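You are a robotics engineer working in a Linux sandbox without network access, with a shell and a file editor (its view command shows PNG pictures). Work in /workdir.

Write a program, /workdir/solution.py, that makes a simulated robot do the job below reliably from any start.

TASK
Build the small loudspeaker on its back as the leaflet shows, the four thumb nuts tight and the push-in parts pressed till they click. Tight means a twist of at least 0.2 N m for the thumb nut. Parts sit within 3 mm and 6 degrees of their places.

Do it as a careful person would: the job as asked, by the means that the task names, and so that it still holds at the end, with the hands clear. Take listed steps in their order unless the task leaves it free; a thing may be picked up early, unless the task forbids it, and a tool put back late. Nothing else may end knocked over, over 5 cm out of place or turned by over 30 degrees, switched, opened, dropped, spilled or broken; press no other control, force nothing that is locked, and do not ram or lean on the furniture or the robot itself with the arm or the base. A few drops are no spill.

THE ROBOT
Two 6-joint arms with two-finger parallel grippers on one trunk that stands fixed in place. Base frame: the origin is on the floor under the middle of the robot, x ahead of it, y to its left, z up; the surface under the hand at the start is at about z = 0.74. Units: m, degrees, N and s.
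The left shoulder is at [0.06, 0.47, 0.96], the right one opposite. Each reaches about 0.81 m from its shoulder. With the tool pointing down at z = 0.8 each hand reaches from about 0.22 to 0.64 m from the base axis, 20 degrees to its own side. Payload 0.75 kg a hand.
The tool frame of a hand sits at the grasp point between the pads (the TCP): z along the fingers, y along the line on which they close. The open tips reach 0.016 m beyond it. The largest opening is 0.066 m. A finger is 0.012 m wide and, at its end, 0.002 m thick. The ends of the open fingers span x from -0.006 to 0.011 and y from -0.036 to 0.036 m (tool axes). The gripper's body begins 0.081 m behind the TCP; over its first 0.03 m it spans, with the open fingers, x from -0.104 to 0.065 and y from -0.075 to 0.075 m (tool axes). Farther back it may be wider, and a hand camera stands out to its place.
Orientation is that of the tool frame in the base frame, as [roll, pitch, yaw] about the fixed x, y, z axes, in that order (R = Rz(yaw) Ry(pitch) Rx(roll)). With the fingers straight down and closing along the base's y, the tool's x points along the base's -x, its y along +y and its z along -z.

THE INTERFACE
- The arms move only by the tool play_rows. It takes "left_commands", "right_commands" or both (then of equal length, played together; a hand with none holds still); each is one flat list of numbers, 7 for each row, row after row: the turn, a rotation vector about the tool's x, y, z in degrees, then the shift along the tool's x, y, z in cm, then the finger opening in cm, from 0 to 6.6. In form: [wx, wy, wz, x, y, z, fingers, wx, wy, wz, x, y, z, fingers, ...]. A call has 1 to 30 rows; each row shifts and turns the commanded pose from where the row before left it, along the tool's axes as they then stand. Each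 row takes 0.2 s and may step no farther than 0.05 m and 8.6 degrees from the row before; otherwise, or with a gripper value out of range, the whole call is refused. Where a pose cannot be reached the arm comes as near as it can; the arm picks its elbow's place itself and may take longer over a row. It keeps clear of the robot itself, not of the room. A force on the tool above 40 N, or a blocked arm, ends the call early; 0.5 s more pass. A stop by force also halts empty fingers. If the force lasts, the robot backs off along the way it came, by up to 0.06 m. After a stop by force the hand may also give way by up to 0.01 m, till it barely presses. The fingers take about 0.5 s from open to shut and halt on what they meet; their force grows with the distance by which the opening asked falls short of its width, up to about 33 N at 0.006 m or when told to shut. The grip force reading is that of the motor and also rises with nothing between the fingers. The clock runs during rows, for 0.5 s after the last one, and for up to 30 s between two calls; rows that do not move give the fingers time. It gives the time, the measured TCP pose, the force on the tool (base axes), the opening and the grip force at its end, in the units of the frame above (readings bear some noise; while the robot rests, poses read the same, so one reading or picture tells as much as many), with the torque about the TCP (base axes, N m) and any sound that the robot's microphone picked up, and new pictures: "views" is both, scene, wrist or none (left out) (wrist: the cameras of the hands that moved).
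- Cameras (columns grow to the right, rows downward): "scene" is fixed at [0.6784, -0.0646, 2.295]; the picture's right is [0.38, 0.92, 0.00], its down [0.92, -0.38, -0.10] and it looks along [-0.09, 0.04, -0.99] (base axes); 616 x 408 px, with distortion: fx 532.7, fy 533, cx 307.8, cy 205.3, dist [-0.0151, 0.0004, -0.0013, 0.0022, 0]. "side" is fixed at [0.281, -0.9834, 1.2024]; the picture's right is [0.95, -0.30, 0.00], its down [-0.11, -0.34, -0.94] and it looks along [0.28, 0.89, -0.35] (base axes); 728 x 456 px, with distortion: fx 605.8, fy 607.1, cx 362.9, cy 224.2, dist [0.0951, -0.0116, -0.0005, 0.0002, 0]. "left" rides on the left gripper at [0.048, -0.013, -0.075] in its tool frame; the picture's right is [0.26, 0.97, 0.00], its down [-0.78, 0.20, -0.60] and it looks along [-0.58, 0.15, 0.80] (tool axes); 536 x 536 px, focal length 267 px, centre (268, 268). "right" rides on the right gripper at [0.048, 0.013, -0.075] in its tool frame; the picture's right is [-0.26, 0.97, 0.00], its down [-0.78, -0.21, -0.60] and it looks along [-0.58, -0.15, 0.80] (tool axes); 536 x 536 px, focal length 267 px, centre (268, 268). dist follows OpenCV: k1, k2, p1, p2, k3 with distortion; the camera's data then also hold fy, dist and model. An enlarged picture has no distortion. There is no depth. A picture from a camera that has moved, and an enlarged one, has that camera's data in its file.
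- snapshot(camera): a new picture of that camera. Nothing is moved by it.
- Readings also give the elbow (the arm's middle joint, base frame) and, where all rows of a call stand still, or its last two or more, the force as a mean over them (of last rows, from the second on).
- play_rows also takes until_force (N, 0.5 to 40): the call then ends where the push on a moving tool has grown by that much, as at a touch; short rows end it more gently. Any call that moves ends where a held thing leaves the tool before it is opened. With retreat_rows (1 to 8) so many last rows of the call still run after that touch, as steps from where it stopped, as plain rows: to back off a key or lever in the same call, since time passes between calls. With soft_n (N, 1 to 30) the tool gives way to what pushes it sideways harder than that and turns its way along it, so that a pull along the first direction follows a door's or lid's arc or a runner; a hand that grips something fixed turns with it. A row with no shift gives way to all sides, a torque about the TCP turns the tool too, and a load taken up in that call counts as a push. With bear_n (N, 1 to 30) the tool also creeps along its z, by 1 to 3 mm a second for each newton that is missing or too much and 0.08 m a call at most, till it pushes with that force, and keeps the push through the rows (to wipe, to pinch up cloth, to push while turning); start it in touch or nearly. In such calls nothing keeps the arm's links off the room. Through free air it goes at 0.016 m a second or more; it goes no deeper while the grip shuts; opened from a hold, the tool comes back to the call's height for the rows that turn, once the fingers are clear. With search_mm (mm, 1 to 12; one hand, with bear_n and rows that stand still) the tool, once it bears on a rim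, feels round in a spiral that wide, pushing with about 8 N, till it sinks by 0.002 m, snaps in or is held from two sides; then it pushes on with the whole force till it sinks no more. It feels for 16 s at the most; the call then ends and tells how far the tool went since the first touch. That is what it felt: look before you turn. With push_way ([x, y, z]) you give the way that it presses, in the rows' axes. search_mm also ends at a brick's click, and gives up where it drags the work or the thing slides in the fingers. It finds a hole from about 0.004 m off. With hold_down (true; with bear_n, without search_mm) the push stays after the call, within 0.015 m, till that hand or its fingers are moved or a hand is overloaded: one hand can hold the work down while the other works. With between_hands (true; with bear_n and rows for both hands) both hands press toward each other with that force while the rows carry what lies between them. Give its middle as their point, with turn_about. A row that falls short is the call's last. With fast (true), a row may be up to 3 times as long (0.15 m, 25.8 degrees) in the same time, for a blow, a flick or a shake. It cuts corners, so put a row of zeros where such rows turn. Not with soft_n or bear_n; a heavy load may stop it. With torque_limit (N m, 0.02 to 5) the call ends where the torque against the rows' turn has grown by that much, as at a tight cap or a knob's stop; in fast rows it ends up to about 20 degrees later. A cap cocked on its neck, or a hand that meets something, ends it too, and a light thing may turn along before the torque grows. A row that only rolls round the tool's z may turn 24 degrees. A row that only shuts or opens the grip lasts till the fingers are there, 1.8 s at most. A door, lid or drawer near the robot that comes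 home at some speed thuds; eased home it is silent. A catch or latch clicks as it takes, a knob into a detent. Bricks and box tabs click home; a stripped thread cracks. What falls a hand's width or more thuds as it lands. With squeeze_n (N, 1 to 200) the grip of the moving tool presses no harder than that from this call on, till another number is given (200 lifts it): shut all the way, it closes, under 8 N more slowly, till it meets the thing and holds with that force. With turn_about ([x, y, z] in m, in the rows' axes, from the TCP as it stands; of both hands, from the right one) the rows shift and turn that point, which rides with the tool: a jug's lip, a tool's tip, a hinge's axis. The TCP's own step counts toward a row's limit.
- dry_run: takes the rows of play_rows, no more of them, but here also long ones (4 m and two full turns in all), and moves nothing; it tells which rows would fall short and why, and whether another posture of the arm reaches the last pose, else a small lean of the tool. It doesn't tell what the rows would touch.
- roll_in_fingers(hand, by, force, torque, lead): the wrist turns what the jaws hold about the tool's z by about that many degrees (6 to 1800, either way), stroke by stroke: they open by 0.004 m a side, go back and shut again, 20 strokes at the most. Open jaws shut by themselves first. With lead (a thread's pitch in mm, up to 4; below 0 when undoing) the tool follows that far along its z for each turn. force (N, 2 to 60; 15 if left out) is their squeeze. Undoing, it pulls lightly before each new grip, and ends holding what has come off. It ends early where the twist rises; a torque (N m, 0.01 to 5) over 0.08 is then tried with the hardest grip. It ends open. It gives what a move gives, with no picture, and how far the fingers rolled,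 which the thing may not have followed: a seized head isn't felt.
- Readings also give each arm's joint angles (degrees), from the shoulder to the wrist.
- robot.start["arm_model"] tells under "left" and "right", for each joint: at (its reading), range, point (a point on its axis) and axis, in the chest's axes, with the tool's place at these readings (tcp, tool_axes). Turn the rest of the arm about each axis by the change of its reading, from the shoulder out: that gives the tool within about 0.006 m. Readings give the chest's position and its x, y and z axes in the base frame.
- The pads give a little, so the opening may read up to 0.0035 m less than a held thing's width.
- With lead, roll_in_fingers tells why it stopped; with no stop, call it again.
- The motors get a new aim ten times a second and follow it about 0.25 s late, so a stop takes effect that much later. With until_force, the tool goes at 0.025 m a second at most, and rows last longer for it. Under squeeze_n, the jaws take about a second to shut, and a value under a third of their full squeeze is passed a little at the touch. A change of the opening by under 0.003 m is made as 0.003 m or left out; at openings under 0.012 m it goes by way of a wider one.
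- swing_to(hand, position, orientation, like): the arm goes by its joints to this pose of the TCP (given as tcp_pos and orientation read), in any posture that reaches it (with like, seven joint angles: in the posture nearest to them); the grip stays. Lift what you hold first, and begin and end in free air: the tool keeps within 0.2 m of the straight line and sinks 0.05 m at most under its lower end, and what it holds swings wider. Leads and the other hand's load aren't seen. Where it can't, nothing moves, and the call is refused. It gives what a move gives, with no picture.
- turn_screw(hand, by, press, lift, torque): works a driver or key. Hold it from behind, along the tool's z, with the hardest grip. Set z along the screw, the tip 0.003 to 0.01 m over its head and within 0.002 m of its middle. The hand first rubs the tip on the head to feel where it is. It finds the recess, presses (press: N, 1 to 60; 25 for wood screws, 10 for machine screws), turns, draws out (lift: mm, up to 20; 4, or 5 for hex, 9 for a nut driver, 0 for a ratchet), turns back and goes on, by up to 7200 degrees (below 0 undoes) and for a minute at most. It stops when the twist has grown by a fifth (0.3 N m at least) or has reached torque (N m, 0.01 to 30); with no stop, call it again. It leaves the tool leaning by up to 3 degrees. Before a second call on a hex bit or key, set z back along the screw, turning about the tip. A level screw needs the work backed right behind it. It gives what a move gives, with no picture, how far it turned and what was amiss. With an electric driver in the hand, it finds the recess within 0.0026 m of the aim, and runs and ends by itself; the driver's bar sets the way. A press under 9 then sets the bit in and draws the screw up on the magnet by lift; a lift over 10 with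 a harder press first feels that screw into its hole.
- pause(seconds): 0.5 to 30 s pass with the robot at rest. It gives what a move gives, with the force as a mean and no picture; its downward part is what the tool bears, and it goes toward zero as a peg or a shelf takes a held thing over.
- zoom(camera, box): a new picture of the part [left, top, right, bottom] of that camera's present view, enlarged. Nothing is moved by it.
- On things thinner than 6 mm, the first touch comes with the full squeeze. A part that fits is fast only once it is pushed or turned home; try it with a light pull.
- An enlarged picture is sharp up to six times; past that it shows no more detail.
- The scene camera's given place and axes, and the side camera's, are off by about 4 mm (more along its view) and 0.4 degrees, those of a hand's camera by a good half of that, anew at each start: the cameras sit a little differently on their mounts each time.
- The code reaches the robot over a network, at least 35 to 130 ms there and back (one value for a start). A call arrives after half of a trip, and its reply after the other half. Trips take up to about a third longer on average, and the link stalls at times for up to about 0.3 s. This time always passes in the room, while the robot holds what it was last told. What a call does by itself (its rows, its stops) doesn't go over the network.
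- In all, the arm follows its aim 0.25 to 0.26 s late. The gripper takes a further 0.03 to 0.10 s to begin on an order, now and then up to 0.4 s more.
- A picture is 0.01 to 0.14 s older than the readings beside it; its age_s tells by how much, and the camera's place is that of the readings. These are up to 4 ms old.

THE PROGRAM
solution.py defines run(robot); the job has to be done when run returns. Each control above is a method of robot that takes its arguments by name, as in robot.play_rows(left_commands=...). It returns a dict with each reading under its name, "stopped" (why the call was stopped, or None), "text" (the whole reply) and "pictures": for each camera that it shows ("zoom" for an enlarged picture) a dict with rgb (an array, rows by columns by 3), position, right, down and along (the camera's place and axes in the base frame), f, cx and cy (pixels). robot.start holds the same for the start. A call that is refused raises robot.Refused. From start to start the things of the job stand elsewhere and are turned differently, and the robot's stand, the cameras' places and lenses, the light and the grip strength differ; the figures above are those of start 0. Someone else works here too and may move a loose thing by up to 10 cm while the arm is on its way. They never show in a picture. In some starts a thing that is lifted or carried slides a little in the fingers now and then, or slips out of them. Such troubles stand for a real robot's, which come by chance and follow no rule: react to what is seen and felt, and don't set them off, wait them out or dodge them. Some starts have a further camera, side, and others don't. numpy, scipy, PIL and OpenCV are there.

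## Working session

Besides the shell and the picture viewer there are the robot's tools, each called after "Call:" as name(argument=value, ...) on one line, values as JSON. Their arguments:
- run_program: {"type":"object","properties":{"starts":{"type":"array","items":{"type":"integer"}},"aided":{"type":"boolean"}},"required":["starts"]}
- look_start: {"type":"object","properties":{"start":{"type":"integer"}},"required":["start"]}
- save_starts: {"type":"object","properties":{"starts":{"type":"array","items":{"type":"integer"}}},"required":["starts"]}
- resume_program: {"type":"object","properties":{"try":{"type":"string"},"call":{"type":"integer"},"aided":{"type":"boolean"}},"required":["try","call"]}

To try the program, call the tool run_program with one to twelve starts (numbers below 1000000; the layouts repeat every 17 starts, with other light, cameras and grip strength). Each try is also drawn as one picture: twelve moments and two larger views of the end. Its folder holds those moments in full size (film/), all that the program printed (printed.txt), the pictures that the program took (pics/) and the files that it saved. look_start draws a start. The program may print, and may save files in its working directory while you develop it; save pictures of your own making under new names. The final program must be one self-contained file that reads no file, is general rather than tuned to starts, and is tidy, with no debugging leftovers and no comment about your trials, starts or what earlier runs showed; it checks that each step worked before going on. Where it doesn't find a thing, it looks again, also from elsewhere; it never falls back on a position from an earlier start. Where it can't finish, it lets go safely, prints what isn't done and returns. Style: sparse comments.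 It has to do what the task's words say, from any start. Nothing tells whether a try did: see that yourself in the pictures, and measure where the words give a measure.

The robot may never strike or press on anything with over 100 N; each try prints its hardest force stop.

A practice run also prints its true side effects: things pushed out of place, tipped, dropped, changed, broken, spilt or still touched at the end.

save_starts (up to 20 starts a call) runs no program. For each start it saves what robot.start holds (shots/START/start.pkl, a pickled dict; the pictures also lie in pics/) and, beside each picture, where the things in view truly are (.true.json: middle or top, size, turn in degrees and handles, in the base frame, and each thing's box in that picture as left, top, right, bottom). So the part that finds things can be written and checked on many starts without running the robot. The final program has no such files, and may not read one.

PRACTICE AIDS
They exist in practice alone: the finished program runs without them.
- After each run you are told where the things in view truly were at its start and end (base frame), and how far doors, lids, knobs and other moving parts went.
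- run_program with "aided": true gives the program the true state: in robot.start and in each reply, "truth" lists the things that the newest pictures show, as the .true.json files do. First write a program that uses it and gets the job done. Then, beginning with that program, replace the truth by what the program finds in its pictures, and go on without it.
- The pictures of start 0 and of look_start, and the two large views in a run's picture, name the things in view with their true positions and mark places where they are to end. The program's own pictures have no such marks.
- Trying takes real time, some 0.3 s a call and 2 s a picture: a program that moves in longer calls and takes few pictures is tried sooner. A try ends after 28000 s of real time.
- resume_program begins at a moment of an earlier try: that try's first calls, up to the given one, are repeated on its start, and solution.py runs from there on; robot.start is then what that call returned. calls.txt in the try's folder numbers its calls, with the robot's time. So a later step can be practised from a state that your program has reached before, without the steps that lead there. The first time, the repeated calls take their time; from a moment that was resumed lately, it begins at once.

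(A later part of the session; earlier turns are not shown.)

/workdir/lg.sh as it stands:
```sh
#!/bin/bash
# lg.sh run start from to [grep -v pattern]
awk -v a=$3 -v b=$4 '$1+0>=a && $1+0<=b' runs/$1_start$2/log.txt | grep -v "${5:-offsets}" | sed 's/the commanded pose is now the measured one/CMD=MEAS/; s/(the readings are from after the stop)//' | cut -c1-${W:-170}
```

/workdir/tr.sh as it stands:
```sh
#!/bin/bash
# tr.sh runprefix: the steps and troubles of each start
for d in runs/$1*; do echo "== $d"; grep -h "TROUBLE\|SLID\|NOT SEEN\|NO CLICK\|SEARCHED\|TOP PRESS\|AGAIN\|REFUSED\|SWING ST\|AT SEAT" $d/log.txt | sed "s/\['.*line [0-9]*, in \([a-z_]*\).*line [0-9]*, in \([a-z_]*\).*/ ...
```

Call:
run_program(starts=[105,108,109,111,112,113,115,116,118,119,120,124], aided=true)

```text
start 105: the program ran to its end; ended at 1051 s after 630 calls; force stops 0; side effects: none; picture: runs/036_start105/film.png
truly, at the start (base frame, m): speaker cabinet middle [0.443, 0.127, 0.785], turned -177.0 degrees; damping block middle [0.487, 0.468, 0.752], turned -151.0 degrees; damping block middle [0.585, 0.517, 0.752], turned -174.0 degrees; speaker baffle middle [0.569, -0.345, 0.759], turned 41.0 degrees; crossover board middle [0.477, 0.32, 0.752], turned -50.0 degrees; thumb nut middle [0.528, -0.056, 0.747], turned 76.0 degrees; thumb nut middle [0.327, -0.007, 0.747], turned -90.0 degrees; thumb nut middle [0.432, -0.035, 0.747], turned -172.0 degrees; thumb nut middle [0.52, -0.15, 0.747], turned 167.0 degrees; woofer middle [0.335, 0.403, 0.775], turned 75.0 degrees; tweeter middle [0.612, 0.432, 0.756], turned 19.0 degrees; bass vent middle [0.705, 0.545, 0.755], turned -81.0 degrees; bass vent middle [0.774, 0.46, 0.755], turned 138.0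 degrees; level knob middle [0.345, -0.133, 0.749], turned 71.0 degrees; baffle rest middle [0.693, -0.16, 0.747], turned -78.0 degrees
truly, at the end (base frame, m): speaker cabinet middle [0.294, 0.043, 0.785], turned -91.0 degrees; damping block middle [0.271, 0.094, 0.762], turned -91.0 degrees; damping block middle [0.319, 0.093, 0.762], turned 89.0 degrees; speaker baffle middle [0.293, 0.042, 0.824], turned -91.0 degrees; thumb nut middle [0.232, 0.158, 0.831], turned -170.0 degrees; thumb nut middle [0.355, -0.072, 0.831], turned 41.0 degrees; thumb nut middle [0.227, -0.07, 0.831], turned -57.0 degrees; thumb nut middle [0.36, 0.156, 0.831], turned 166.0 degrees; woofer middle [0.294, 0.092, 0.815], turned -103.0 degrees; tweeter middle [0.292, -0.016, 0.818], turned 2.0 degrees; bass vent middle [0.242, 0.013, 0.808], turned 23.0 degrees; bass vent middle [0.342, 0.011, 0.808], turned -85.0 degrees; level knob middle [0.291, -0.066, 0.836], turned 70.0 degrees
troubles 1 cpu 111

start 108: the program ran to its end; ended at 976 s after 573 calls; force stops 0; side effects: none; picture: runs/036_start108/film.png
truly, at the start (base frame, m): speaker cabinet middle [0.5, -0.014, 0.785], turned -2.0 degrees; damping block middle [0.397, 0.242, 0.752], turned 48.0 degrees; damping block middle [0.345, 0.473, 0.752], turned 117.0 degrees; speaker baffle middle [0.706, -0.427, 0.762], turned -43.0 degrees; crossover board middle [0.287, 0.114, 0.752], turned 8.0 degrees; thumb nut middle [0.492, -0.178, 0.747], turned 50.0 degrees; thumb nut middle [0.312, -0.208, 0.747], turned -142.0 degrees; thumb nut middle [0.645, -0.157, 0.747], turned -9.0 degrees; thumb nut middle [0.637, -0.357, 0.747], turned 93.0 degrees; woofer middle [0.518, 0.187, 0.775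], turned -79.0 degrees; tweeter middle [0.621, 0.497, 0.756], turned -84.0 degrees; bass vent middle [0.611, 0.326, 0.755], turned 65.0 degrees; bass vent middle [0.544, 0.434, 0.755], turned -125.0 degrees; level knob middle [0.559, -0.178, 0.749], turned 74.0 degrees
truly, at the end (base frame, m): speaker cabinet middle [0.299, 0.033, 0.785], turned -97.0 degrees; damping block middle [0.282, 0.087, 0.762], turned 84.0 degrees; damping block middle [0.33, 0.08, 0.762], turned -97.0 degrees; speaker baffle middle [0.3, 0.032, 0.824], turned -97.0 degrees; crossover board middle [0.291, -0.038, 0.769], turned -97.0 degrees; thumb nut middle [0.349, -0.088, 0.831], turned 147.0 degrees; thumb nut middle [0.249, 0.154, 0.831], turned -10.0 degrees; thumb nut middle [0.376, 0.139, 0.831], turned 54.0 degrees; thumb nut middle [0.222, -0.072, 0.831], turned 167.0 degrees; woofer middle [0.306, 0.082, 0.815], turned 139.0 degrees; tweeter middle [0.293, -0.025, 0.818], turned -90.0 degrees; bass vent middle [0.246, 0.009, 0.808], turned -163.0 degrees; bass vent middle [0.346, -0.003, 0.808], turned -151.0 degrees; level knob middle [0.287, -0.075, 0.836], turned -126.0 degrees
troubles 1 cpu 84

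start 109: the program ran to its end; ended at 1103 s after 636 calls; force stops 0; side effects: none; picture: runs/036_start109/film.png
truly, at the start (base frame, m): speaker cabinet middle [0.55, 0.016, 0.785], turned 169.0 degrees; damping block middle [0.596, 0.488, 0.752], turned 62.0 degrees; damping block middle [0.383, 0.215, 0.752], turned -12.0 degrees; speaker baffle middle [0.518, -0.472, 0.766], turned -17.0 degrees; crossover board middle [0.642, 0.186, 0.752], turned -132.0 degrees; thumb nut middle [0.517, -0.2, 0.747], turned -91.0 degrees; thumb nut middle [0.322, -0.081, 0.747], turned -80.0 degrees; thumb nut middle [0.428, -0.156, 0.747], turned 35.0 degrees; woofer middle [0.412, 0.402, 0.775], turned -21.0 degrees; tweeter middle [0.569, 0.298, 0.756], turned 84.0 degrees; bass vent middle [0.665, 0.355, 0.755], turned 165.0 degrees; bass vent middle [0.347, 0.146, 0.755], turned -174.0 degrees; level knob middle [0.648, -0.137, 0.749], turned -5.0 degrees
truly, at the end (base frame, m): speaker cabinet middle [0.299, 0.035, 0.785], turned -93.0 degrees; damping block middle [0.327, 0.083, 0.762], turned -93.0 degrees; damping block middle [0.278, 0.087, 0.762], turned 87.0 degrees; speaker baffle middle [0.299, 0.035, 0.824], turned -93.0 degrees; thumb nut middle [0.229, -0.075, 0.831], turned 29.0 degrees; thumb nut middle [0.242, 0.153, 0.831], turned 9.0 degrees; thumb nut middle [0.37, 0.145, 0.831], turned -112.0 degrees; thumb nut middle [0.356, -0.083, 0.831], turned -137.0 degrees; woofer middle [0.302, 0.084, 0.815], turned -9.0 degrees; tweeter middle [0.295, -0.023, 0.818], turned -95.0 degrees; bass vent middle [0.347, 0.002, 0.808], turned 76.0 degrees; bass vent middle [0.247, 0.008, 0.808], turned -41.0 degrees; level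 knob middle [0.292, -0.073, 0.836], turned -142.0 degrees
troubles 1 cpu 78

start 111: the program ran to its end; ended at 1035 s after 593 calls; force stops 0; side effects: none; picture: runs/036_start111/film.png
truly, at the start (base frame, m): speaker cabinet middle [0.399, -0.079, 0.785], turned 85.0 degrees; damping block middle [0.394, 0.107, 0.752], turned -69.0 degrees; damping block middle [0.519, 0.455, 0.752], turned 46.0 degrees; speaker baffle middle [0.694, -0.46, 0.765], turned 69.0 degrees; crossover board middle [0.572, 0.258, 0.752], turned -22.0 degrees; thumb nut middle [0.555, -0.074, 0.747], turned 54.0 degrees; thumb nut middle [0.513, -0.283, 0.747], turned 57.0 degrees; thumb nut middle [0.357, -0.319, 0.747], turned 135.0 degrees; thumb nut middle [0.382, -0.488, 0.747], turned 175.0 degrees; woofer middle [0.606, 0.043, 0.775], turned -156.0 degrees; tweeter middle [0.64, 0.46, 0.756], turned 1.0 degrees; bass vent middle [0.734, 0.394, 0.755], turned 175.0 degrees; bass vent middle [0.313, 0.211, 0.755], turned 2.0 degrees; level knob middle [0.614, -0.103, 0.749], turned 90.0 degrees
truly, at the end (base frame, m): speaker cabinet middle [0.294, 0.025, 0.785], turned 90.0 degrees; damping block middle [0.319, -0.026, 0.762], turned -90.0 degrees; speaker baffle middle [0.293, 0.024, 0.824], turned 90.0 degrees; crossover board middle [0.293, 0.097, 0.769], turned 90.0 degrees; thumb nut middle [0.229, 0.138, 0.831], turned -95.0 degrees; thumb nut middle [0.358, -0.089, 0.831], turned -22.0 degrees; thumb nut middle [0.23, -0.09, 0.831], turned 29.0 degrees; thumb nut middle [0.357, 0.139, 0.831], turned 98.0 degrees; woofer middle [0.293, -0.026, 0.815], turned -67.0 degrees; tweeter middle [0.293, 0.082, 0.818], turned 151.0 degrees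; bass vent middle [0.243, 0.054, 0.808], turned -6.0 degrees; bass vent middle [0.343, 0.055, 0.808], turned 144.0 degrees; level knob middle [0.292, 0.132, 0.836], turned -16.0 degrees
troubles 0 cpu 72

start 112: the program ran to its end; ended at 1100 s after 659 calls; force stops 0; side effects: none; picture: runs/036_start112/film.png
truly, at the start (base frame, m): speaker cabinet middle [0.518, 0.027, 0.785], turned 95.0 degrees; damping block middle [0.716, 0.369, 0.752], turned -81.0 degrees; damping block middle [0.618, 0.476, 0.752], turned -47.0 degrees; speaker baffle middle [0.579, -0.381, 0.764], turned 121.0 degrees; crossover board middle [0.459, 0.317, 0.752], turned -128.0 degrees; thumb nut middle [0.382, 0.071, 0.747], turned -38.0 degrees; thumb nut middle [0.484, -0.171, 0.747], turned -74.0 degrees; thumb nut middle [0.379, -0.297, 0.747], turned 16.0 degrees; woofer middle [0.336, 0.266, 0.775], turned -81.0 degrees; tweeter middle [0.774, 0.449, 0.756], turned 91.0 degrees; bass vent middle [0.589, 0.287, 0.755], turned -112.0 degrees; bass vent middle [0.482, 0.414, 0.755], turned -2.0 degrees; level knob middle [0.318, -0.01, 0.749], turned 163.0 degrees; baffle rest middle [0.644, -0.258, 0.747], turned -88.0 degrees
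truly, at the end (base frame, m): speaker cabinet middle [0.293, 0.022, 0.785], turned 89.0 degrees; damping block middle [0.269, -0.029, 0.762], turned -91.0 degrees; damping block middle [0.317, -0.03, 0.762], turned 89.0 degrees; speaker baffle middle [0.294, 0.022, 0.824], turned 88.0 degrees; crossover board middle [0.295, 0.094, 0.769], turned 89.0 degrees; thumb nut middle [0.232, 0.137, 0.831], turned -49.0 degrees; thumb nut middle [0.36, 0.134, 0.831], turned -85.0 degrees; thumb nut middle [0.227, -0.091, 0.831], turned -80.0 degrees; thumb nut middle [0.355, -0.094, 0.831], turned -1.0 degrees; woofer middle [0.292, -0.028, 0.815], turned -82.0 degrees; tweeter middle [0.295, 0.08, 0.818], turned 104.0 degrees; bass vent middle [0.244, 0.053, 0.808], turned -149.0 degrees; bass vent middle [0.344, 0.051, 0.808], turned 33.0 degrees; level knob middle [0.296, 0.13, 0.836], turned -146.0 degrees
troubles 1 cpu 99

start 113: the program ran to its end; ended at 1034 s after 615 calls; force stops 0; side effects: none; picture: runs/036_start113/film.png
truly, at the start (base frame, m): speaker cabinet middle [0.431, 0.052, 0.785], turned -51.0 degrees; damping block middle [0.467, 0.467, 0.752], turned 46.0 degrees; damping block middle [0.718, 0.386, 0.752], turned 71.0 degrees; speaker baffle middle [0.729, -0.354, 0.763], turned 111.0 degrees; crossover board middle [0.648, 0.135, 0.752], turned 93.0 degrees; thumb nut middle [0.514, -0.296, 0.747], turned 173.0 degrees; thumb nut middle [0.423, -0.217, 0.747], turned 143.0 degrees; thumb nut middle [0.448, -0.152, 0.747], turned -60.0 degrees; thumb nut middle [0.637, -0.094, 0.747], turned 120.0 degrees; woofer middle [0.538, 0.314, 0.775], turned -108.0 degrees; tweeter middle [0.691, 0.463, 0.756],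 turned -170.0 degrees; bass vent middle [0.319, 0.299, 0.755], turned -55.0 degrees; bass vent middle [0.38, 0.39, 0.755], turned -140.0 degrees; level knob middle [0.527, -0.179, 0.749], turned -157.0 degrees
truly, at the end (base frame, m): speaker cabinet middle [0.3, 0.039, 0.785], turned -85.0 degrees; damping block middle [0.271, 0.087, 0.762], turned 95.0 degrees; damping block middle [0.32, 0.091, 0.762], turned 95.0 degrees; speaker baffle middle [0.299, 0.038, 0.824], turned -85.0 degrees; crossover board middle [0.305, -0.033, 0.769], turned -86.0 degrees; thumb nut middle [0.245, -0.08, 0.831], turned -59.0 degrees; thumb nut middle [0.372, -0.07, 0.831], turned -67.0 degrees; thumb nut middle [0.227, 0.147, 0.831], turned 79.0 degrees; thumb nut middle [0.354, 0.158, 0.831], turned -53.0 degrees; woofer middle [0.295, 0.088, 0.815], turned 76.0 degrees; tweeter middle [0.304, -0.02, 0.818], turned 148.0 degrees; bass vent middle [0.351, 0.012, 0.808], turned 87.0 degrees; bass vent middle [0.252, 0.004, 0.808], turned -61.0 degrees; level knob middle [0.308, -0.07, 0.836], turned -167.0 degrees
troubles 1 cpu 78

start 115: the program ran to its end; ended at 1094 s after 734 calls; force stops 1, the hardest at 40 N; side effects: none; picture: runs/036_start115/film.png
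truly, at the start (base frame, m): speaker cabinet middle [0.384, 0.065, 0.785], turned -94.0 degrees; damping block middle [0.606, 0.477, 0.752], turned -175.0 degrees; damping block middle [0.465, 0.284, 0.752], turned 119.0 degrees; speaker baffle middle [0.673, -0.365, 0.766], turned -105.0 degrees; crossover board middle [0.62, -0.029, 0.752], turned 146.0 degrees; thumb nut middle [0.471, -0.258, 0.747], turned 87.0 degrees; thumb nut middle [0.524, -0.057, 0.747], turned 16.0 degrees; thumb nut middle [0.545, -0.116, 0.747], turned -26.0 degrees; thumb nut middle [0.329, -0.284, 0.747], turned -35.0 degrees; woofer middle [0.639, 0.238, 0.775], turned -74.0 degrees; tweeter middle [0.285, 0.477, 0.756], turned -145.0 degrees; bass vent middle [0.527, 0.374, 0.755], turned -132.0 degrees; bass vent middle [0.442, 0.436, 0.755], turned 77.0 degrees; level knob middle [0.529, 0.114, 0.749], turned 157.0 degrees; white mini plug middle [0.667, -0.714, 0.746], turned -90.0 degrees
truly, at the end (base frame, m): speaker cabinet middle [0.292, 0.059, 0.785], turned -88.0 degrees; damping block middle [0.315, 0.109, 0.762], turned 92.0 degrees; damping block middle [0.267, 0.108, 0.762], turned 91.0 degrees; speaker baffle middle [0.293, 0.059, 0.824], turned -88.0 degrees; crossover board middle [0.294, -0.013, 0.769], turned -88.0 degrees; thumb nut middle [0.359, -0.053, 0.831], turned -152.0 degrees; thumb nut middle [0.225, 0.171, 0.831], turned 129.0 degrees; thumb nut middle [0.353, 0.175, 0.831], turned 127.0 degrees; thumb nut middle [0.231, -0.057, 0.831], turned -178.0 degrees; woofer middle [0.639, 0.238, 0.775], turned -74.0 degrees; tweeter middle [0.295, -0.002, 0.833], turned 2.0 degrees; bass vent middle [0.527, 0.374, 0.755], turned -132.0 degrees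; bass vent middle [0.442, 0.436, 0.755], turned 77.0 degrees; level knob middle [0.529, 0.114, 0.749], turned 157.0 degrees
Not done (no loose tweeter is to be seen): tweeter, woofer, vent, vent, knob
troubles 8 cpu 136

start 116: the program ran to its end; ended at 988 s after 576 calls; force stops 0; side effects: none; picture: runs/036_start116/film.png
truly, at the start (base frame, m): speaker cabinet middle [0.518, -0.071, 0.785], turned -88.0 degrees; damping block middle [0.515, 0.299, 0.752], turned 79.0 degrees; damping block middle [0.615, 0.293, 0.752], turned -178.0 degrees; speaker baffle middle [0.548, -0.36, 0.76], turned 11.0 degrees; crossover board middle [0.481, 0.194, 0.752], turned -19.0 degrees; thumb nut middle [0.54, -0.26, 0.747], turned 77.0 degrees; thumb nut middle [0.328, -0.091, 0.747], turned -169.0 degrees; thumb nut middle [0.669, -0.143, 0.747], turned -130.0 degrees; thumb nut middle [0.335, -0.297, 0.747], turned 163.0 degrees; woofer middle [0.345, 0.274, 0.775], turned -83.0 degrees; tweeter middle [0.612, 0.174, 0.756], turned 100.0 degrees; bass vent middle [0.719, 0.346, 0.755], turned -120.0 degrees; bass vent middle [0.37, 0.386, 0.755], turned -73.0 degrees; level knob middle [0.407, -0.074, 0.749], turned -137.0 degrees
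truly, at the end (base frame, m): speaker cabinet middle [0.291, 0.042, 0.785], turned -91.0 degrees; damping block middle [0.268, 0.094, 0.762], turned 89.0 degrees; damping block middle [0.316, 0.091, 0.762], turned -91.0 degrees; speaker baffle middle [0.291, 0.041, 0.824], turned -91.0 degrees; crossover board middle [0.289, -0.03, 0.769], turned -92.0 degrees; thumb nut middle [0.224, -0.07, 0.831], turned -149.0 degrees; thumb nut middle [0.23, 0.158, 0.831], turned -14.0 degrees; thumb nut middle [0.358, 0.154, 0.831], turned -34.0 degrees; thumb nut middle [0.352, -0.074, 0.831], turned -65.0 degrees; woofer middle [0.292, 0.091, 0.815], turned 114.0 degrees; tweeter middle [0.289, -0.017, 0.818], turned 159.0 degrees; bass vent middle [0.34, 0.01, 0.808], turned 23.0 degrees; bass vent middle [0.24, 0.012, 0.808], turned -49.0 degrees; level knob middle [0.288, -0.067, 0.836], turned -112.0 degrees
troubles 0 cpu 80

start 118: the program ran to its end; ended at 1154 s after 679 calls; force stops 0; side effects: none; picture: runs/036_start118/film.png
truly, at the start (base frame, m): speaker cabinet middle [0.561, 0.004, 0.785], turned -1.0 degrees; damping block middle [0.724, 0.32, 0.752], turned -11.0 degrees; damping block middle [0.634, 0.256, 0.752], turned -93.0 degrees; speaker baffle middle [0.636, -0.426, 0.764], turned -141.0 degrees; crossover board middle [0.645, 0.157, 0.752], turned 168.0 degrees; thumb nut middle [0.391, -0.121, 0.747], turned -30.0 degrees; thumb nut middle [0.38, 0.073, 0.747], turned -75.0 degrees; thumb nut middle [0.423, -0.415, 0.747], turned 98.0 degrees; thumb nut middle [0.385, -0.208, 0.747], turned -170.0 degrees; woofer middle [0.477, 0.177, 0.775], turned -17.0 degrees; tweeter middle [0.354, 0.178, 0.756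], turned -2.0 degrees; bass vent middle [0.524, 0.391, 0.755], turned -2.0 degrees; bass vent middle [0.379, 0.406, 0.755], turned -28.0 degrees; level knob middle [0.442, -0.36, 0.749], turned -79.0 degrees
truly, at the end (base frame, m): speaker cabinet middle [0.294, 0.048, 0.785], turned -95.0 degrees; damping block middle [0.323, 0.095, 0.762], turned -95.0 degrees; damping block middle [0.275, 0.1, 0.762], turned -96.0 degrees; speaker baffle middle [0.294, 0.047, 0.824], turned -95.0 degrees; thumb nut middle [0.348, -0.071, 0.831], turned 75.0 degrees; thumb nut middle [0.24, 0.167, 0.831], turned 40.0 degrees; thumb nut middle [0.22, -0.06, 0.831], turned -139.0 degrees; thumb nut middle [0.368, 0.156, 0.831], turned -34.0 degrees; woofer middle [0.299, 0.097, 0.815], turned 171.0 degrees; tweeter middle [0.289, -0.011, 0.818], turned 179.0 degrees; bass vent middle [0.242, 0.022, 0.808], turned -13.0 degrees; bass vent middle [0.341, 0.013, 0.808], turned -162.0 degrees; level knob middle [0.284, -0.061, 0.836], turned -115.0 degrees
troubles 1 cpu 93

start 119: the program ran to its end; ended at 1125 s after 673 calls; force stops 0; side effects: none; picture: runs/036_start119/film.png
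truly, at the start (base frame, m): speaker cabinet middle [0.601, -0.062, 0.785], turned 175.0 degrees; damping block middle [0.555, 0.399, 0.752], turned 102.0 degrees; damping block middle [0.694, 0.346, 0.752], turned -21.0 degrees; speaker baffle middle [0.671, -0.322, 0.756], turned -149.0 degrees; crossover board middle [0.714, 0.238, 0.752], turned 103.0 degrees; thumb nut middle [0.48, -0.25, 0.747], turned -178.0 degrees; thumb nut middle [0.404, -0.08, 0.747], turned 170.0 degrees; thumb nut middle [0.475, -0.394, 0.747], turned -180.0 degrees; thumb nut middle [0.372, -0.026, 0.747], turned -150.0 degrees; woofer middle [0.488, 0.252, 0.775], turned -1.0 degrees; tweeter middle [0.514, 0.142, 0.756], turned 87.0 degrees; bass vent middle [0.603, 0.153, 0.755], turned -173.0 degrees; bass vent middle [0.38, 0.346, 0.755], turned -105.0 degrees; level knob middle [0.41, -0.268, 0.749], turned 12.0 degrees
truly, at the end (base frame, m): speaker cabinet middle [0.291, 0.045, 0.785], turned -91.0 degrees; damping block middle [0.268, 0.095, 0.762], turned 89.0 degrees; damping block middle [0.316, 0.095, 0.762], turned -91.0 degrees; speaker baffle middle [0.291, 0.045, 0.824], turned -91.0 degrees; crossover board middle [0.29, -0.027, 0.769], turned -91.0 degrees; thumb nut middle [0.225, -0.068, 0.831], turned -44.0 degrees; thumb nut middle [0.229, 0.16, 0.831], turned -7.0 degrees; thumb nut middle [0.357, 0.158, 0.831], turned -37.0 degrees; thumb nut middle [0.353, -0.07, 0.831], turned -26.0 degrees; woofer middle [0.292, 0.095, 0.815], turned -62.0 degrees; tweeter middle [0.29, -0.013, 0.818], turned 58.0 degrees; bass vent middle [0.341, 0.014, 0.808], turned -173.0 degrees; bass vent middle [0.241, 0.016, 0.808], turned -61.0 degrees; level knob middle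 [0.289, -0.063, 0.836], turned 58.0 degrees
troubles 0 cpu 86

start 120: the program ran to its end; ended at 1052 s after 624 calls; force stops 0; side effects: none; picture: runs/036_start120/film.png
truly, at the start (base frame, m): speaker cabinet middle [0.416, -0.154, 0.785], turned -174.0 degrees; damping block middle [0.647, -0.074, 0.752], turned -49.0 degrees; damping block middle [0.563, 0.009, 0.752], turned -76.0 degrees; speaker baffle middle [0.765, -0.413, 0.763], turned 154.0 degrees; crossover board middle [0.662, 0.113, 0.752], turned 125.0 degrees; thumb nut middle [0.59, -0.542, 0.747], turned 21.0 degrees; thumb nut middle [0.437, -0.358, 0.747], turned -43.0 degrees; thumb nut middle [0.399, -0.308, 0.747], turned 98.0 degrees; thumb nut middle [0.314, -0.357, 0.747], turned 64.0 degrees; woofer middle [0.362, 0.126, 0.775], turned -42.0 degrees; tweeter middle [0.526, 0.15, 0.756], turned -110.0 degrees; bass vent middle [0.505, 0.489, 0.755], turned -136.0 degrees; bass vent middle [0.5, 0.239, 0.755], turned 34.0 degrees; level knob middle [0.403, 0.015, 0.749], turned 5.0 degrees
truly, at the end (base frame, m): speaker cabinet middle [0.299, 0.026, 0.785], turned 93.0 degrees; damping block middle [0.278, -0.027, 0.762], turned 93.0 degrees; damping block middle [0.325, -0.024, 0.762], turned 93.0 degrees; speaker baffle middle [0.3, 0.027, 0.824], turned 93.0 degrees; crossover board middle [0.295, 0.098, 0.769], turned 92.0 degrees; thumb nut middle [0.357, 0.143, 0.831], turned -87.0 degrees; thumb nut middle [0.241, -0.091, 0.831], turned -106.0 degrees; thumb nut middle [0.368, -0.085, 0.831], turned -31.0 degrees; thumb nut middle [0.229, 0.137, 0.831], turned 36.0 degrees; woofer middle [0.302, -0.023, 0.815], turned -54.0 degrees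; tweeter middle [0.297, 0.085, 0.818], turned 86.0 degrees; bass vent middle [0.248, 0.054, 0.808], turned -81.0 degrees; bass vent middle [0.348, 0.059, 0.808], turned -46.0 degrees; level knob middle [0.294, 0.135, 0.836], turned 81.0 degrees
troubles 0 cpu 66

start 124: the program ran to its end; ended at 1169 s after 718 calls; force stops 1, the hardest at 40 N; side effects: none; picture: runs/036_start124/film.png
truly, at the start (base frame, m): speaker cabinet middle [0.559, 0.089, 0.785], turned -3.0 degrees; damping block middle [0.61, 0.443, 0.752], turned 150.0 degrees; damping block middle [0.436, 0.443, 0.752], turned 100.0 degrees; speaker baffle middle [0.638, -0.397, 0.763], turned -7.0 degrees; crossover board middle [0.557, 0.237, 0.752], turned -38.0 degrees; thumb nut middle [0.336, 0.078, 0.747], turned 91.0 degrees; thumb nut middle [0.314, -0.307, 0.747], turned -79.0 degrees; thumb nut middle [0.287, -0.074, 0.747], turned 151.0 degrees; thumb nut middle [0.332, -0.232, 0.747], turned -95.0 degrees; woofer middle [0.416, 0.27, 0.775], turned 36.0 degrees; tweeter middle [0.529, 0.518, 0.756], turned -62.0 degrees; bass vent middle [0.632, 0.324, 0.755], turned -13.0 degrees; bass vent middle [0.361, 0.152, 0.755], turned 73.0 degrees; level knob middle [0.526, -0.212, 0.749], turned -49.0 degrees
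truly, at the end (base frame, m): speaker cabinet middle [0.298, 0.051, 0.785], turned -91.0 degrees; damping block middle [0.323, 0.099, 0.762], turned -91.0 degrees; damping block middle [0.274, 0.1, 0.762], turned 88.0 degrees; speaker baffle middle [0.298, 0.051, 0.824], turned -91.0 degrees; crossover board middle [0.297, -0.021, 0.769], turned -91.0 degrees; thumb nut middle [0.437, 0.255, 0.787], turned 177.0 degrees; thumb nut middle [0.363, 0.164, 0.831], turned 44.0 degrees; thumb nut middle [0.235, 0.166, 0.831], turned -101.0 degrees; thumb nut middle [0.36, -0.064, 0.831], turned 25.0 degrees; woofer middle [0.416, 0.27, 0.775], turned 36.0 degrees; tweeter middle [0.529, 0.518, 0.756], turned -62.0 degrees; bass vent middle [0.632, 0.324, 0.755], turned -13.0 degrees; bass vent middle [0.307, 0.265, 0.765], turned 72.0 degrees; level knob middle [0.526, -0.212, 0.749], turned -49.0 degrees
Not done (no loose nut is to be seen): nut, tweeter, woofer, vent, vent, knob
troubles 8 cpu 315
```

```bash
cd /workdir && W=120 ./tr.sh 036
```

```text
== runs/036_start105
42 !! the nut is not where it was (relay take);110 SLID [-0.1 0.0 -5.8] [-0.1 0.6 -4.3];133 SLID [1.2 0.1 -1.8] [0.7 -2.9 0.4];136 AGAIN;145 AGAIN;318 REFUSED [ 49. 48. -30. -43. 74. 108.] [ 45. 57. -42. 38. 52. -68.] [ 0.523 -0.133 0.874] [0.456 0.068 0.843];424 SLID [7.5 11.9 2.7] [27.0 -16.6 -1.8];426 SLID [0.6 -1.9 -4.0] [-3.7 -3.1 0.0];479 AT SEAT vent 0.364 [-3.1 5.1 -5.0] [3.7 3.0 0.1];536 AT SEAT vent 0.295 [-3.8 4.3 -3.7] [2.1 3.3 -0.1];
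== runs/036_start108
126 SLID [-1.1 -0.1 -5.1] [0.1 0.9 0.0];191 !! the nut is not where it was (relay take);431 TOP PRESSED -0.406;545 TOP PRESSED -0.217;
== runs/036_start109
180 AGAIN;366 !! the nut is not where it was (fetch take);470 TOP PRESSED -1.909;508 REFUSED [-16. 24. 30. -39. 59. -34.] [-27. 33. 6. -27. 94. 157.] [0.325 0.279 0.806] [0.307 0.245 0.858];
== runs/036_start111
142 SLID [0.0 -0.2 -0.7] [-4.3 -9.1 -0.2];144 REFUSED [ 7. 50. -42. -17. 56. -145.] [ 4. 31. 0. 9. 59. 79.] [ 0.714 -0.436 0.888] [ 0.522 -0.412 0.837];409 REFUSED [-36. 31. -11. -29. 14. 36.] [ -50. 41. -23. 45. 88. -113.] [0.579 0.066 0.976] [0.485 0.187 0.918];
== runs/036_start112
172 AGAIN;567 SLID [-4.8 -4.3 0.7] [-20.4 19.7 0.6];570 SLID [-0.4 -0.4 6.7] [1.3 -0.8 -0.1];579 SEARCHED knob -0.895;594 TOP PRESSED 0.915;595 NO CLICK;602 TOP PRESSED -8.294;603 NO CLICK;610 TOP PRESSED -9.108;611 NO CLICK;612 !! the knob does not sit in its place (install check_seated);626 AT SEAT knob 0.192 [3.0 -2.4 2.0] [0.3 2.6 0.0];
== runs/036_start113
60 REFUSED [-21. 53. -46. -37. 53. 61.] [ -47. 54. -42. 35. 99. -122.] [0.657 0.137 0.914] [0.485 0.175 0.869];161 SLID [0.6 0.5 -2.7] [3.7 -9.4 -0.0];164 SLID [-1.6 -2.1 -3.9] [-6.8 3.8 0.6];311 !! the nut is not where it was (fetch take);450 TOP PRESSED -1.872;528 TOP PRESSED 0.106;553 REFUSED [ -4. 22. 33. -44. 55. -40.] [-17. 39. -5. -18. 103. 161.] [0.361 0.334 0.806] [0.369 0.313 0.858];600 SLID [-0.2 1.3 -2.1] [0.6 0.8 -0.0];
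== runs/036_start115
108 SLID [1.4 0.2 -2.4] [0.8 -2.3 0.8];111 AGAIN;356 !! the nut is not where it was (fetch take);376 !! the nut slipped out of the fingers (swing hear);488 SLID [0.6 1.1 -5.1] [1.9 -0.6 0.1];491 !! the tweeter slipped out of the fingers (send hear);504 AT SEAT tweeter 0.399 [-1.1 2.1 17.8] [-0.0 -2.8 -0.0];539 !! no loose tweeter is to be seen (locate search);552 AT SEAT tweeter 0.506 [-0.6 -2.2 0.6] [1.7 -1.1 0.0];587 !! no loose tweeter is to be seen (locate search);600 AT SEAT tweeter 0.562 [-0.5 -2.0 -0.1] [2.5 -1.1 -0.0];635 !! no loose tweeter is to be seen (locate search);648 AT SEAT tweeter 0.409 [-2.0 -1.9 7.1] [0.1 -2.8 0.0];683 !! no loose tweeter is to be seen (locate search);696 AT SEAT tweeter 0.522 [-0.0 -2.3 0.1] [2.0 -2.6 -0.0];731 !! no loose tweeter is to be seen (locate search);
== runs/036_start116
180 REFUSED [-91. -12. 26. -0. 74. 1.] [-71. 59. -41. -9. 24. 11.] [0.054 0.175 0.992] [ 0.28 -0.218 0.841];293 REFUSED [ 31. 60. -48. -18. 42. -155.] [ 46. 61. -47. 28. 57. 117.] [ 0.679 -0.14 0.837] [0.455 0.055 0.808];522 SLID [0.9 -6.8 -3.4] [-0.7 -0.0 -0.6];
== runs/036_start118
59 SLID [-1.2 -1.4 3.3] [-0.2 0.0 0.0];86 !! the nut is not where it was (relay take);104 SLID [2.1 -0.7 2.9] [-1.7 -3.2 -0.1];176 SLID [2.7 0.5 -2.7] [1.9 -3.1 0.4];189 SLID [1.8 0.1 -2.5] [0.6 -2.8 0.4];197 AGAIN;226 SLID [0.4 -0.3 0.6] [-0.4 2.1 -0.2];427 SLID [1.5 -0.6 -0.5] [-2.5 -4.9 -0.2];650 TOP PRESSED 0.425;
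== runs/036_start119
462 SLID [0.6 0.3 2.7] [-3.3 2.1 0.1];533 TOP PRESSED -2.362;
== runs/036_start120
59 SLID [-1.4 -0.9 -2.5] [1.5 -0.7 -0.2];136 REFUSED [ 48. 55. -47. -28. 46. 55.] [ 22. 47. -24. 43. 86. -118.] [0.573 0.005 0.898] [ 0.464 -0.158 0.866];211 SLID [-1.5 0.1 -2.1] [-1.5 -3.5 2.0];474 SLID [-0.3 -1.3 0.7] [-2.3 3.6 -0.2];494 TOP PRESSED -2.845;609 SLID [-1.2 -1.3 -3.4] [0.8 0.5 -0.0];
== runs/036_start124
36 !! the vent is not where it was (relay take);53 SLID [0.2 6.8 0.6] [0.5 0.0 -0.5];70 SLID [1.2 -0.3 2.7] [-1.1 -3.1 -0.0];161 SLID [1.4 0.2 -5.4] [1.0 -1.3 0.9];205 SWING STOPPED;231 !! the nut slipped out of the fingers (swing hear);242 AT SEAT nut 0.319 [-6.1 -6.3 1.2] [-0.1 -0.5 -0.0];312 AT SEAT nut 0.197 [-1.3 -7.3 -0.7] [3.4 0.0 -0.0];364 AT SEAT nut 0.232 [-3.0 5.7 -0.5] [-0.2 -0.1 0.0];392 SLID [-0.2 0.7 -4.0] [5.3 1.4 -0.0];438 AT SEAT nut 0.164 [-5.1 5.3 1.4] [-1.1 -2.1 -0.0];480 !! no loose nut is to be seen (locate search);491 AT SEAT nut 0.207 [-5.7 4.9 7.5] [-1.2 -3.0 -0.0];527 !! no loose nut is to be seen (locate search);538 AT SEAT nut 0.2 [-5.7 4.8 7.5] [-1.6 -3.1 -0.0];574 !! no loose nut is to be seen (locate search);585 AT SEAT nut 0.222 [-5.6 4.8 7.4] [-1.5 -3.3 -0.0];621 !! no loose nut is to be seen (locate search);632 AT SEAT nut 0.243 [-5.8 5.0 7.5] [-0.8 -2.6 -0.0];668 !! no loose nut is to be seen (locate search);679 AT SEAT nut 0.217 [-5.7 5.0 7.5] [-1.6 -3.2 -0.0];715 !! no loose nut is to be seen (locate search);
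```

```bash
cd /workdir && W=170 ./lg.sh 036 115 470 506 "offsets\|cand\|rise" | head -70; python3 crop.py runs/036_start115 4 380 488:0 490:0 504:1 552:1 >/dev/null
```

```text
470 fit 159 tweeter q 0.9 n 178 [-0.3 -0.1 -0.5] [-0.1 0.4 0.0]
470 hold tweeter [-1.  -0.  37.8] [ 0.167  0.    -0.986]
471 call l 849.3 [373.4 531.5 793. ] 48.8 [2.5, 2.1, 4.2] -0.07 -23.0 stops so far: 1, the hardest at 40 N
471 descend miss [-2.7 -0.3 1.1] [-0.2 0.3 0.0] lead [-0.1 -0.1  0.2  0.  -0.5 -0.1]
472 call l 850.9 [373.8 531.4 779.9] 48.8 [-1.5, 0.2, 11.3] 0.02 -23.0 stops so far: 1, the hardest at 40 N
473 call l 851.8 [373.9 531.5 778.2] 65.8 [2.7, 0.0, 4.6] 0.04 -23.0 stops so far: 1, the hardest at 40 N
474 call l 853.0 [374.8 531.4 801.5] 65.8 [-2.1, -2.0, -6.8] -0.01 -23.2 stops so far: 1, the hardest at 40 N
474 INSTALL tweeter left [0.377 0.534 0.74 ]
475 call l 853.9 [375.1 531.4 801.9] 65.8 [-1.3, -0.9, -7.3] 0.01 -23.2 stops so far: 1, the hardest at 40 N
476 call l 854.9 [375.2 531.4 816.3] 65.8 [-1.8, 0.4, -7.6] -0.05 -23.2 stops so far: 1, the hardest at 40 N
477 call l 856.7 [365.8 527.5 836. ] 65.8 [10.8, 1.6, -3.9] -0.05 -103.3 stops so far: 1, the hardest at 40 N
478 call l 858.5 [369.  531.  820.3] 65.8 [2.9, 0.0, 5.3] -0.04 -103.5 stops so far: 1, the hardest at 40 N
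478 descend miss [-0.1 1.1 0.2] [0.1 -0.4 0.3] lead [-0.2  0.  -0.  -0.  -0.1 -0. ]
479 fit 160 tweeter q 0.93 n 127 [0.3 0.4 1.0] [-0.2 -0.0 0.0]
480 call l 860.4 [370.3 531.2 780.9] 65.8 [3.7, 2.2, 4.5] -0.11 -103.6 stops so far: 1, the hardest at 40 N
480 descend miss [1.0 -0.7 -0.5] [0.1 0.3 -0.0] lead [ 0.  -0.2  0.3 -0.3 -0.4  0.4]
481 call l 861.8 [370.2 530.7 780.4] 48.3 [-0.6, 0.0, 6.6] -0.07 -104.1 stops so far: 1, the hardest at 40 N
481 GRIP tweeter gap 48.3 width 50.0
482 call l 863.0 [369.8 529.5 812.5] 48.3 [-1.2, -0.3, -8.9] -0.01 -103.8 stops so far: 1, the hardest at 40 N
483 fit 161 tweeter q 0.84 n 174 [-0.2 -0.1 -0.9] [-0.2 0.2 0.0]
483 hold tweeter [ 4.2 -0.2 38.4] [ 0.003  0.002 -1.   ]
484 call l 864.1 [371.3 529.4 828.6] 48.3 [-1.7, -1.0, -8.0] 0.04 -103.8 stops so far: 1, the hardest at 40 N
485 call l 867.8 [298.7  16.2 902.3] 48.3 [-8.1, 16.2, -3.5] -0.04 121.0 stops so far: 1, the hardest at 40 N
486 fit 162 tweeter q 0.53 n 194 [-1.7 -2.4 -2.0] [-2.7 1.7 0.0]
486 fit 163 tweeter q 0.54 n 168 [1.8 4.1 -5.3] [10.2 -4.3 0.5]
486 hold tweeter [ 7.3  0.3 39.5] [-0.056 -0.005 -0.998]
486 fit 164 baffle q 0.91 n 261 [-0.5 0.3 0.3] [-0.0 -0.0 0.0]
486 MISS tweeter [-1.8 1.3 30.2] [-1.9 2.3 -0.1]
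486 TRUTH tweeter [0.295, 0.006, 0.869] 6.0 1 [0.853, 0.886]
487 call l 870.3 [297.9  13.5 871.4] 48.3 [2.9, -5.8, 9.5] -0.02 123.0 stops so far: 1, the hardest at 40 N
487 descend miss [-1.3 -0.7 -0.4] [-0.2 0.1 -0.2] lead [ 0.1 -0.1  0.1 -0.1 -0.1  0.3]
488 fit 165 tweeter q 0.72 n 184 [-0.2 -1.2 -3.0] [-0.9 0.4 0.0]
488 fit 166 tweeter q 0.87 n 170 [0.6 1.1 -5.1] [1.9 -0.6 0.1]
488 SLID [0.6 1.1 -5.1] [1.9 -0.6 0.1]
488 hold tweeter [ 3.3  0.1 42.6] [ 0.032 -0.009 -0.999]
488 fit 167 baffle q 0.91 n 313 [-0.1 0.3 0.4] [0.0 -0.0 -0.0]
488 MISS tweeter [0.7 2.5 -3.4] [4.4 -2.1 -0.0]
488 TRUTH tweeter [0.295, 0.004, 0.839] 6.0 6 [0.819, 0.858]
489 call l 873.1 [299.   14.5 871.6] 48.3 [7.3, -11.3, 11.1] -0.04 120.3 stops so far: 1, the hardest at 40 N
489 descend miss [-0.1 0.9 -3.7] [0.6 0.3 0.0] lead [ 0.1 -0.5  0.3 -0.1 -0.3  0.3]
490 fit 168 tweeter q 0.83 n 173 [0.3 1.0 0.9] [1.9 -0.7 0.0]
490 hold tweeter [ 2.3  0.3 41.7] [ 0.068 -0.015 -0.998]
490 fit 169 baffle q 0.88 n 310 [-0.0 0.3 0.4] [0.1 -0.0 0.0]
490 MISS tweeter [-0.0 2.3 -2.8] [2.4 -0.4 0.0]
490 TRUTH tweeter [0.295, 0.004, 0.839] 6.0 4 [0.821, 0.858]
491 call l 875.4 [301.3  17.8 880.2] 0.0 [1.1, -0.5, 0.9] -0.02 118.8 stops so far: 1, the hardest at 40 N stopped in row 6 (left hand): the held thing left the tool; CMD
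491 TROUBLE the tweeter slipped out of the fingers ['  File "solution.py", line 691, in play', '    if self.send(rows[first:first + 30]):', '       ~~~~~~~~~^^^^^^^^^^^^^
492 call l 876.5 [301.   18.2 880.6] 12.0 [-6.3, 10.5, -2.4] 0.03 118.8 stops so far: 1, the hardest at 40 N
493 call l 877.9 [301.3  16.7 928.6] 12.0 [0.4, 0.8, -6.9] 0.05 119.2 stops so far: 1, the hardest at 40 N
494 call l 880.2 [ 55.  187.6 984.5] 12.0 [0.6, -11.1, 1.6] 0.03 -2.3 stops so far: 1, the hardest at 40 N
502 fit 170 baffle q 0.83 n 332 [0.4 -0.0 0.3] [-0.0 -0.0 0.1]
502 found woofer [0.646 0.235 0.74 ] [-0.001  0.     1.   ] 1.36
502 found vent [0.517 0.353 0.753] [0.676 0.731 0.087] 1.4
502 found vent [0.456 0.46  0.753] [-0.233 -0.969  0.087] 1.39
502 found knob [0.534 0.112 0.74 ] [-0.  0.  1.] 1.25
502 ON WORK tweeter 0.432 98 [ 0.068 -0.001  0.084] 1.0 False
502 ON WORK tweeter 0.424 97 [ 0.059 -0.003  0.084] 1.0 False
502 ON WORK tweeter 0.419 99 [-0.06   0.016  0.084] 0.999 False
502 ON WORK tweeter 0.341 99 [-0.061  0.007  0.084] 1.0 True
502 ON WORK tweeter 0.318 99 [-0.061 -0.024  0.084] 1.0 False
502 ON WORK tweeter 0.303 99 [-0.115 -0.078  0.084] 1.0 False
502 ON WORK tweeter 0.293 99 [-0.034 -0.005  0.084] 1.0 True
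502 ON WORK tweeter 0.278 97 [ 0.097 -0.065  0.084] 1.0 False
502 ON WORK tweeter 0.278 99 [-0.07   0.009  0.084] 1.0 True
502 ON WORK tweeter 0.271 97 [ 0.031 -0.064  0.084] 1.0 True
502 ON WORK tweeter 0.227 97 [-0.013  0.05   0.084] 1.0 True
502 ON WORK tweeter 0.206 93 [0.1   0.025 0.084] 1.0 True
502 ON WORK tweeter 0.202 99 [ 0.008 -0.077  0.084] 1.0 True
502 ON WORK tweeter 0.192 99 [-0.116  0.048  0.084] 1.0 False
502 ON WORK tweeter 0.16 94 [0.025 0.05  0.084] 1.0 True
```

View /tmp/m.png

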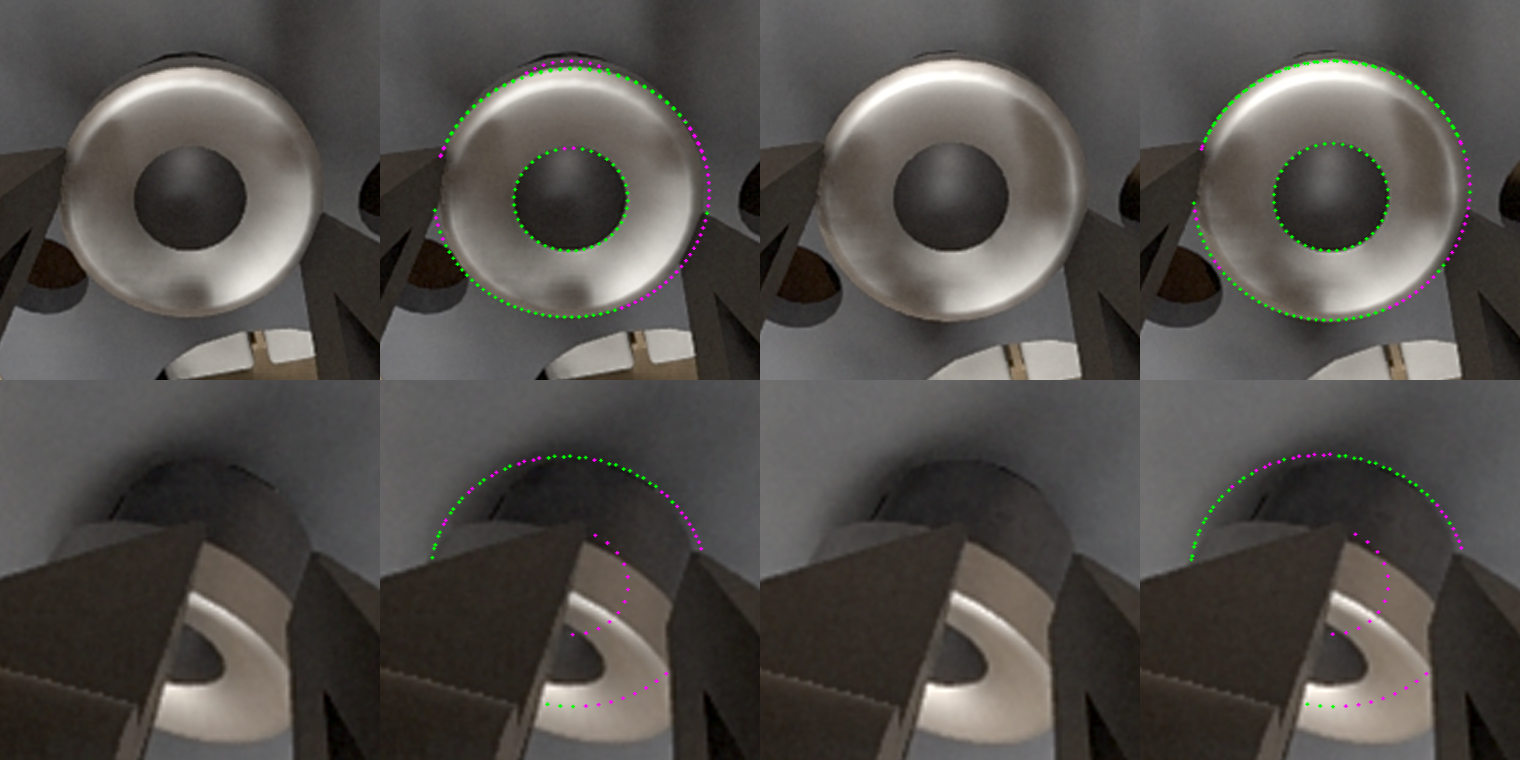

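```bash
cd /workdir && W=170 ./lg.sh 036 115 503 504 "offsets\|cand\|rise"; W=170 ./lg.sh 036 115 552 552 "offsets\|cand\|rise"; python3 - <<'EOF'
import json,glob
for f in sorted(glob.glob('/workdir/runs/036_start115/*.json')+glob.glob('/workdir/runs/036_start115/*.txt')): print(f)
EOF
```

```text
503 call l 889.6 [284.9  30.4 906. ] 12.0 [-8.6, 13.6, -2.2] 0.04 -2.7 stops so far: 1, the hardest at 40 N
504 fit 171 baffle q 0.86 n 326 [0.2 0.3 0.3] [-0.0 0.0 0.0]
504 fit 172 tweeter q 0.39 n 73 [-0.6 -1.9 -0.1] [1.8 -0.4 0.0]
504 fit 173 tweeter q 0.34 n 75 [-1.1 -0.4 -1.3] [2.3 -1.8 -0.0]
504 fit 174 tweeter q 0.36 n 76 [-2.0 -0.6 0.4] [-1.0 -2.8 0.0]
504 fit 175 tweeter q 0.4 n 76 [-1.1 2.1 -1.2] [-0.0 -2.8 -0.0]
504 AT SEAT tweeter 0.399 [-1.1 2.1 17.8] [-0.0 -2.8 -0.0]
552 fit 177 baffle q 0.88 n 323 [0.1 0.4 0.4] [-0.0 -0.0 0.1]
552 fit 178 tweeter q 0.51 n 74 [-0.6 -2.2 -0.4] [1.7 -1.1 0.0]
552 fit 179 tweeter q 0.43 n 76 [-0.9 -1.6 1.0] [-0.8 -1.1 -0.0]
552 fit 180 tweeter q 0.44 n 78 [-0.7 -0.1 0.8] [-1.0 -2.4 0.0]
552 fit 181 tweeter q 0.4 n 78 [-1.2 1.6 -0.6] [-0.8 -2.8 -0.0]
552 AT SEAT tweeter 0.506 [-0.6 -2.2 0.6] [1.7 -1.1 0.0]
/workdir/runs/036_start115/calls.txt
/workdir/runs/036_start115/log.txt
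/workdir/runs/036_start115/printed.txt
```

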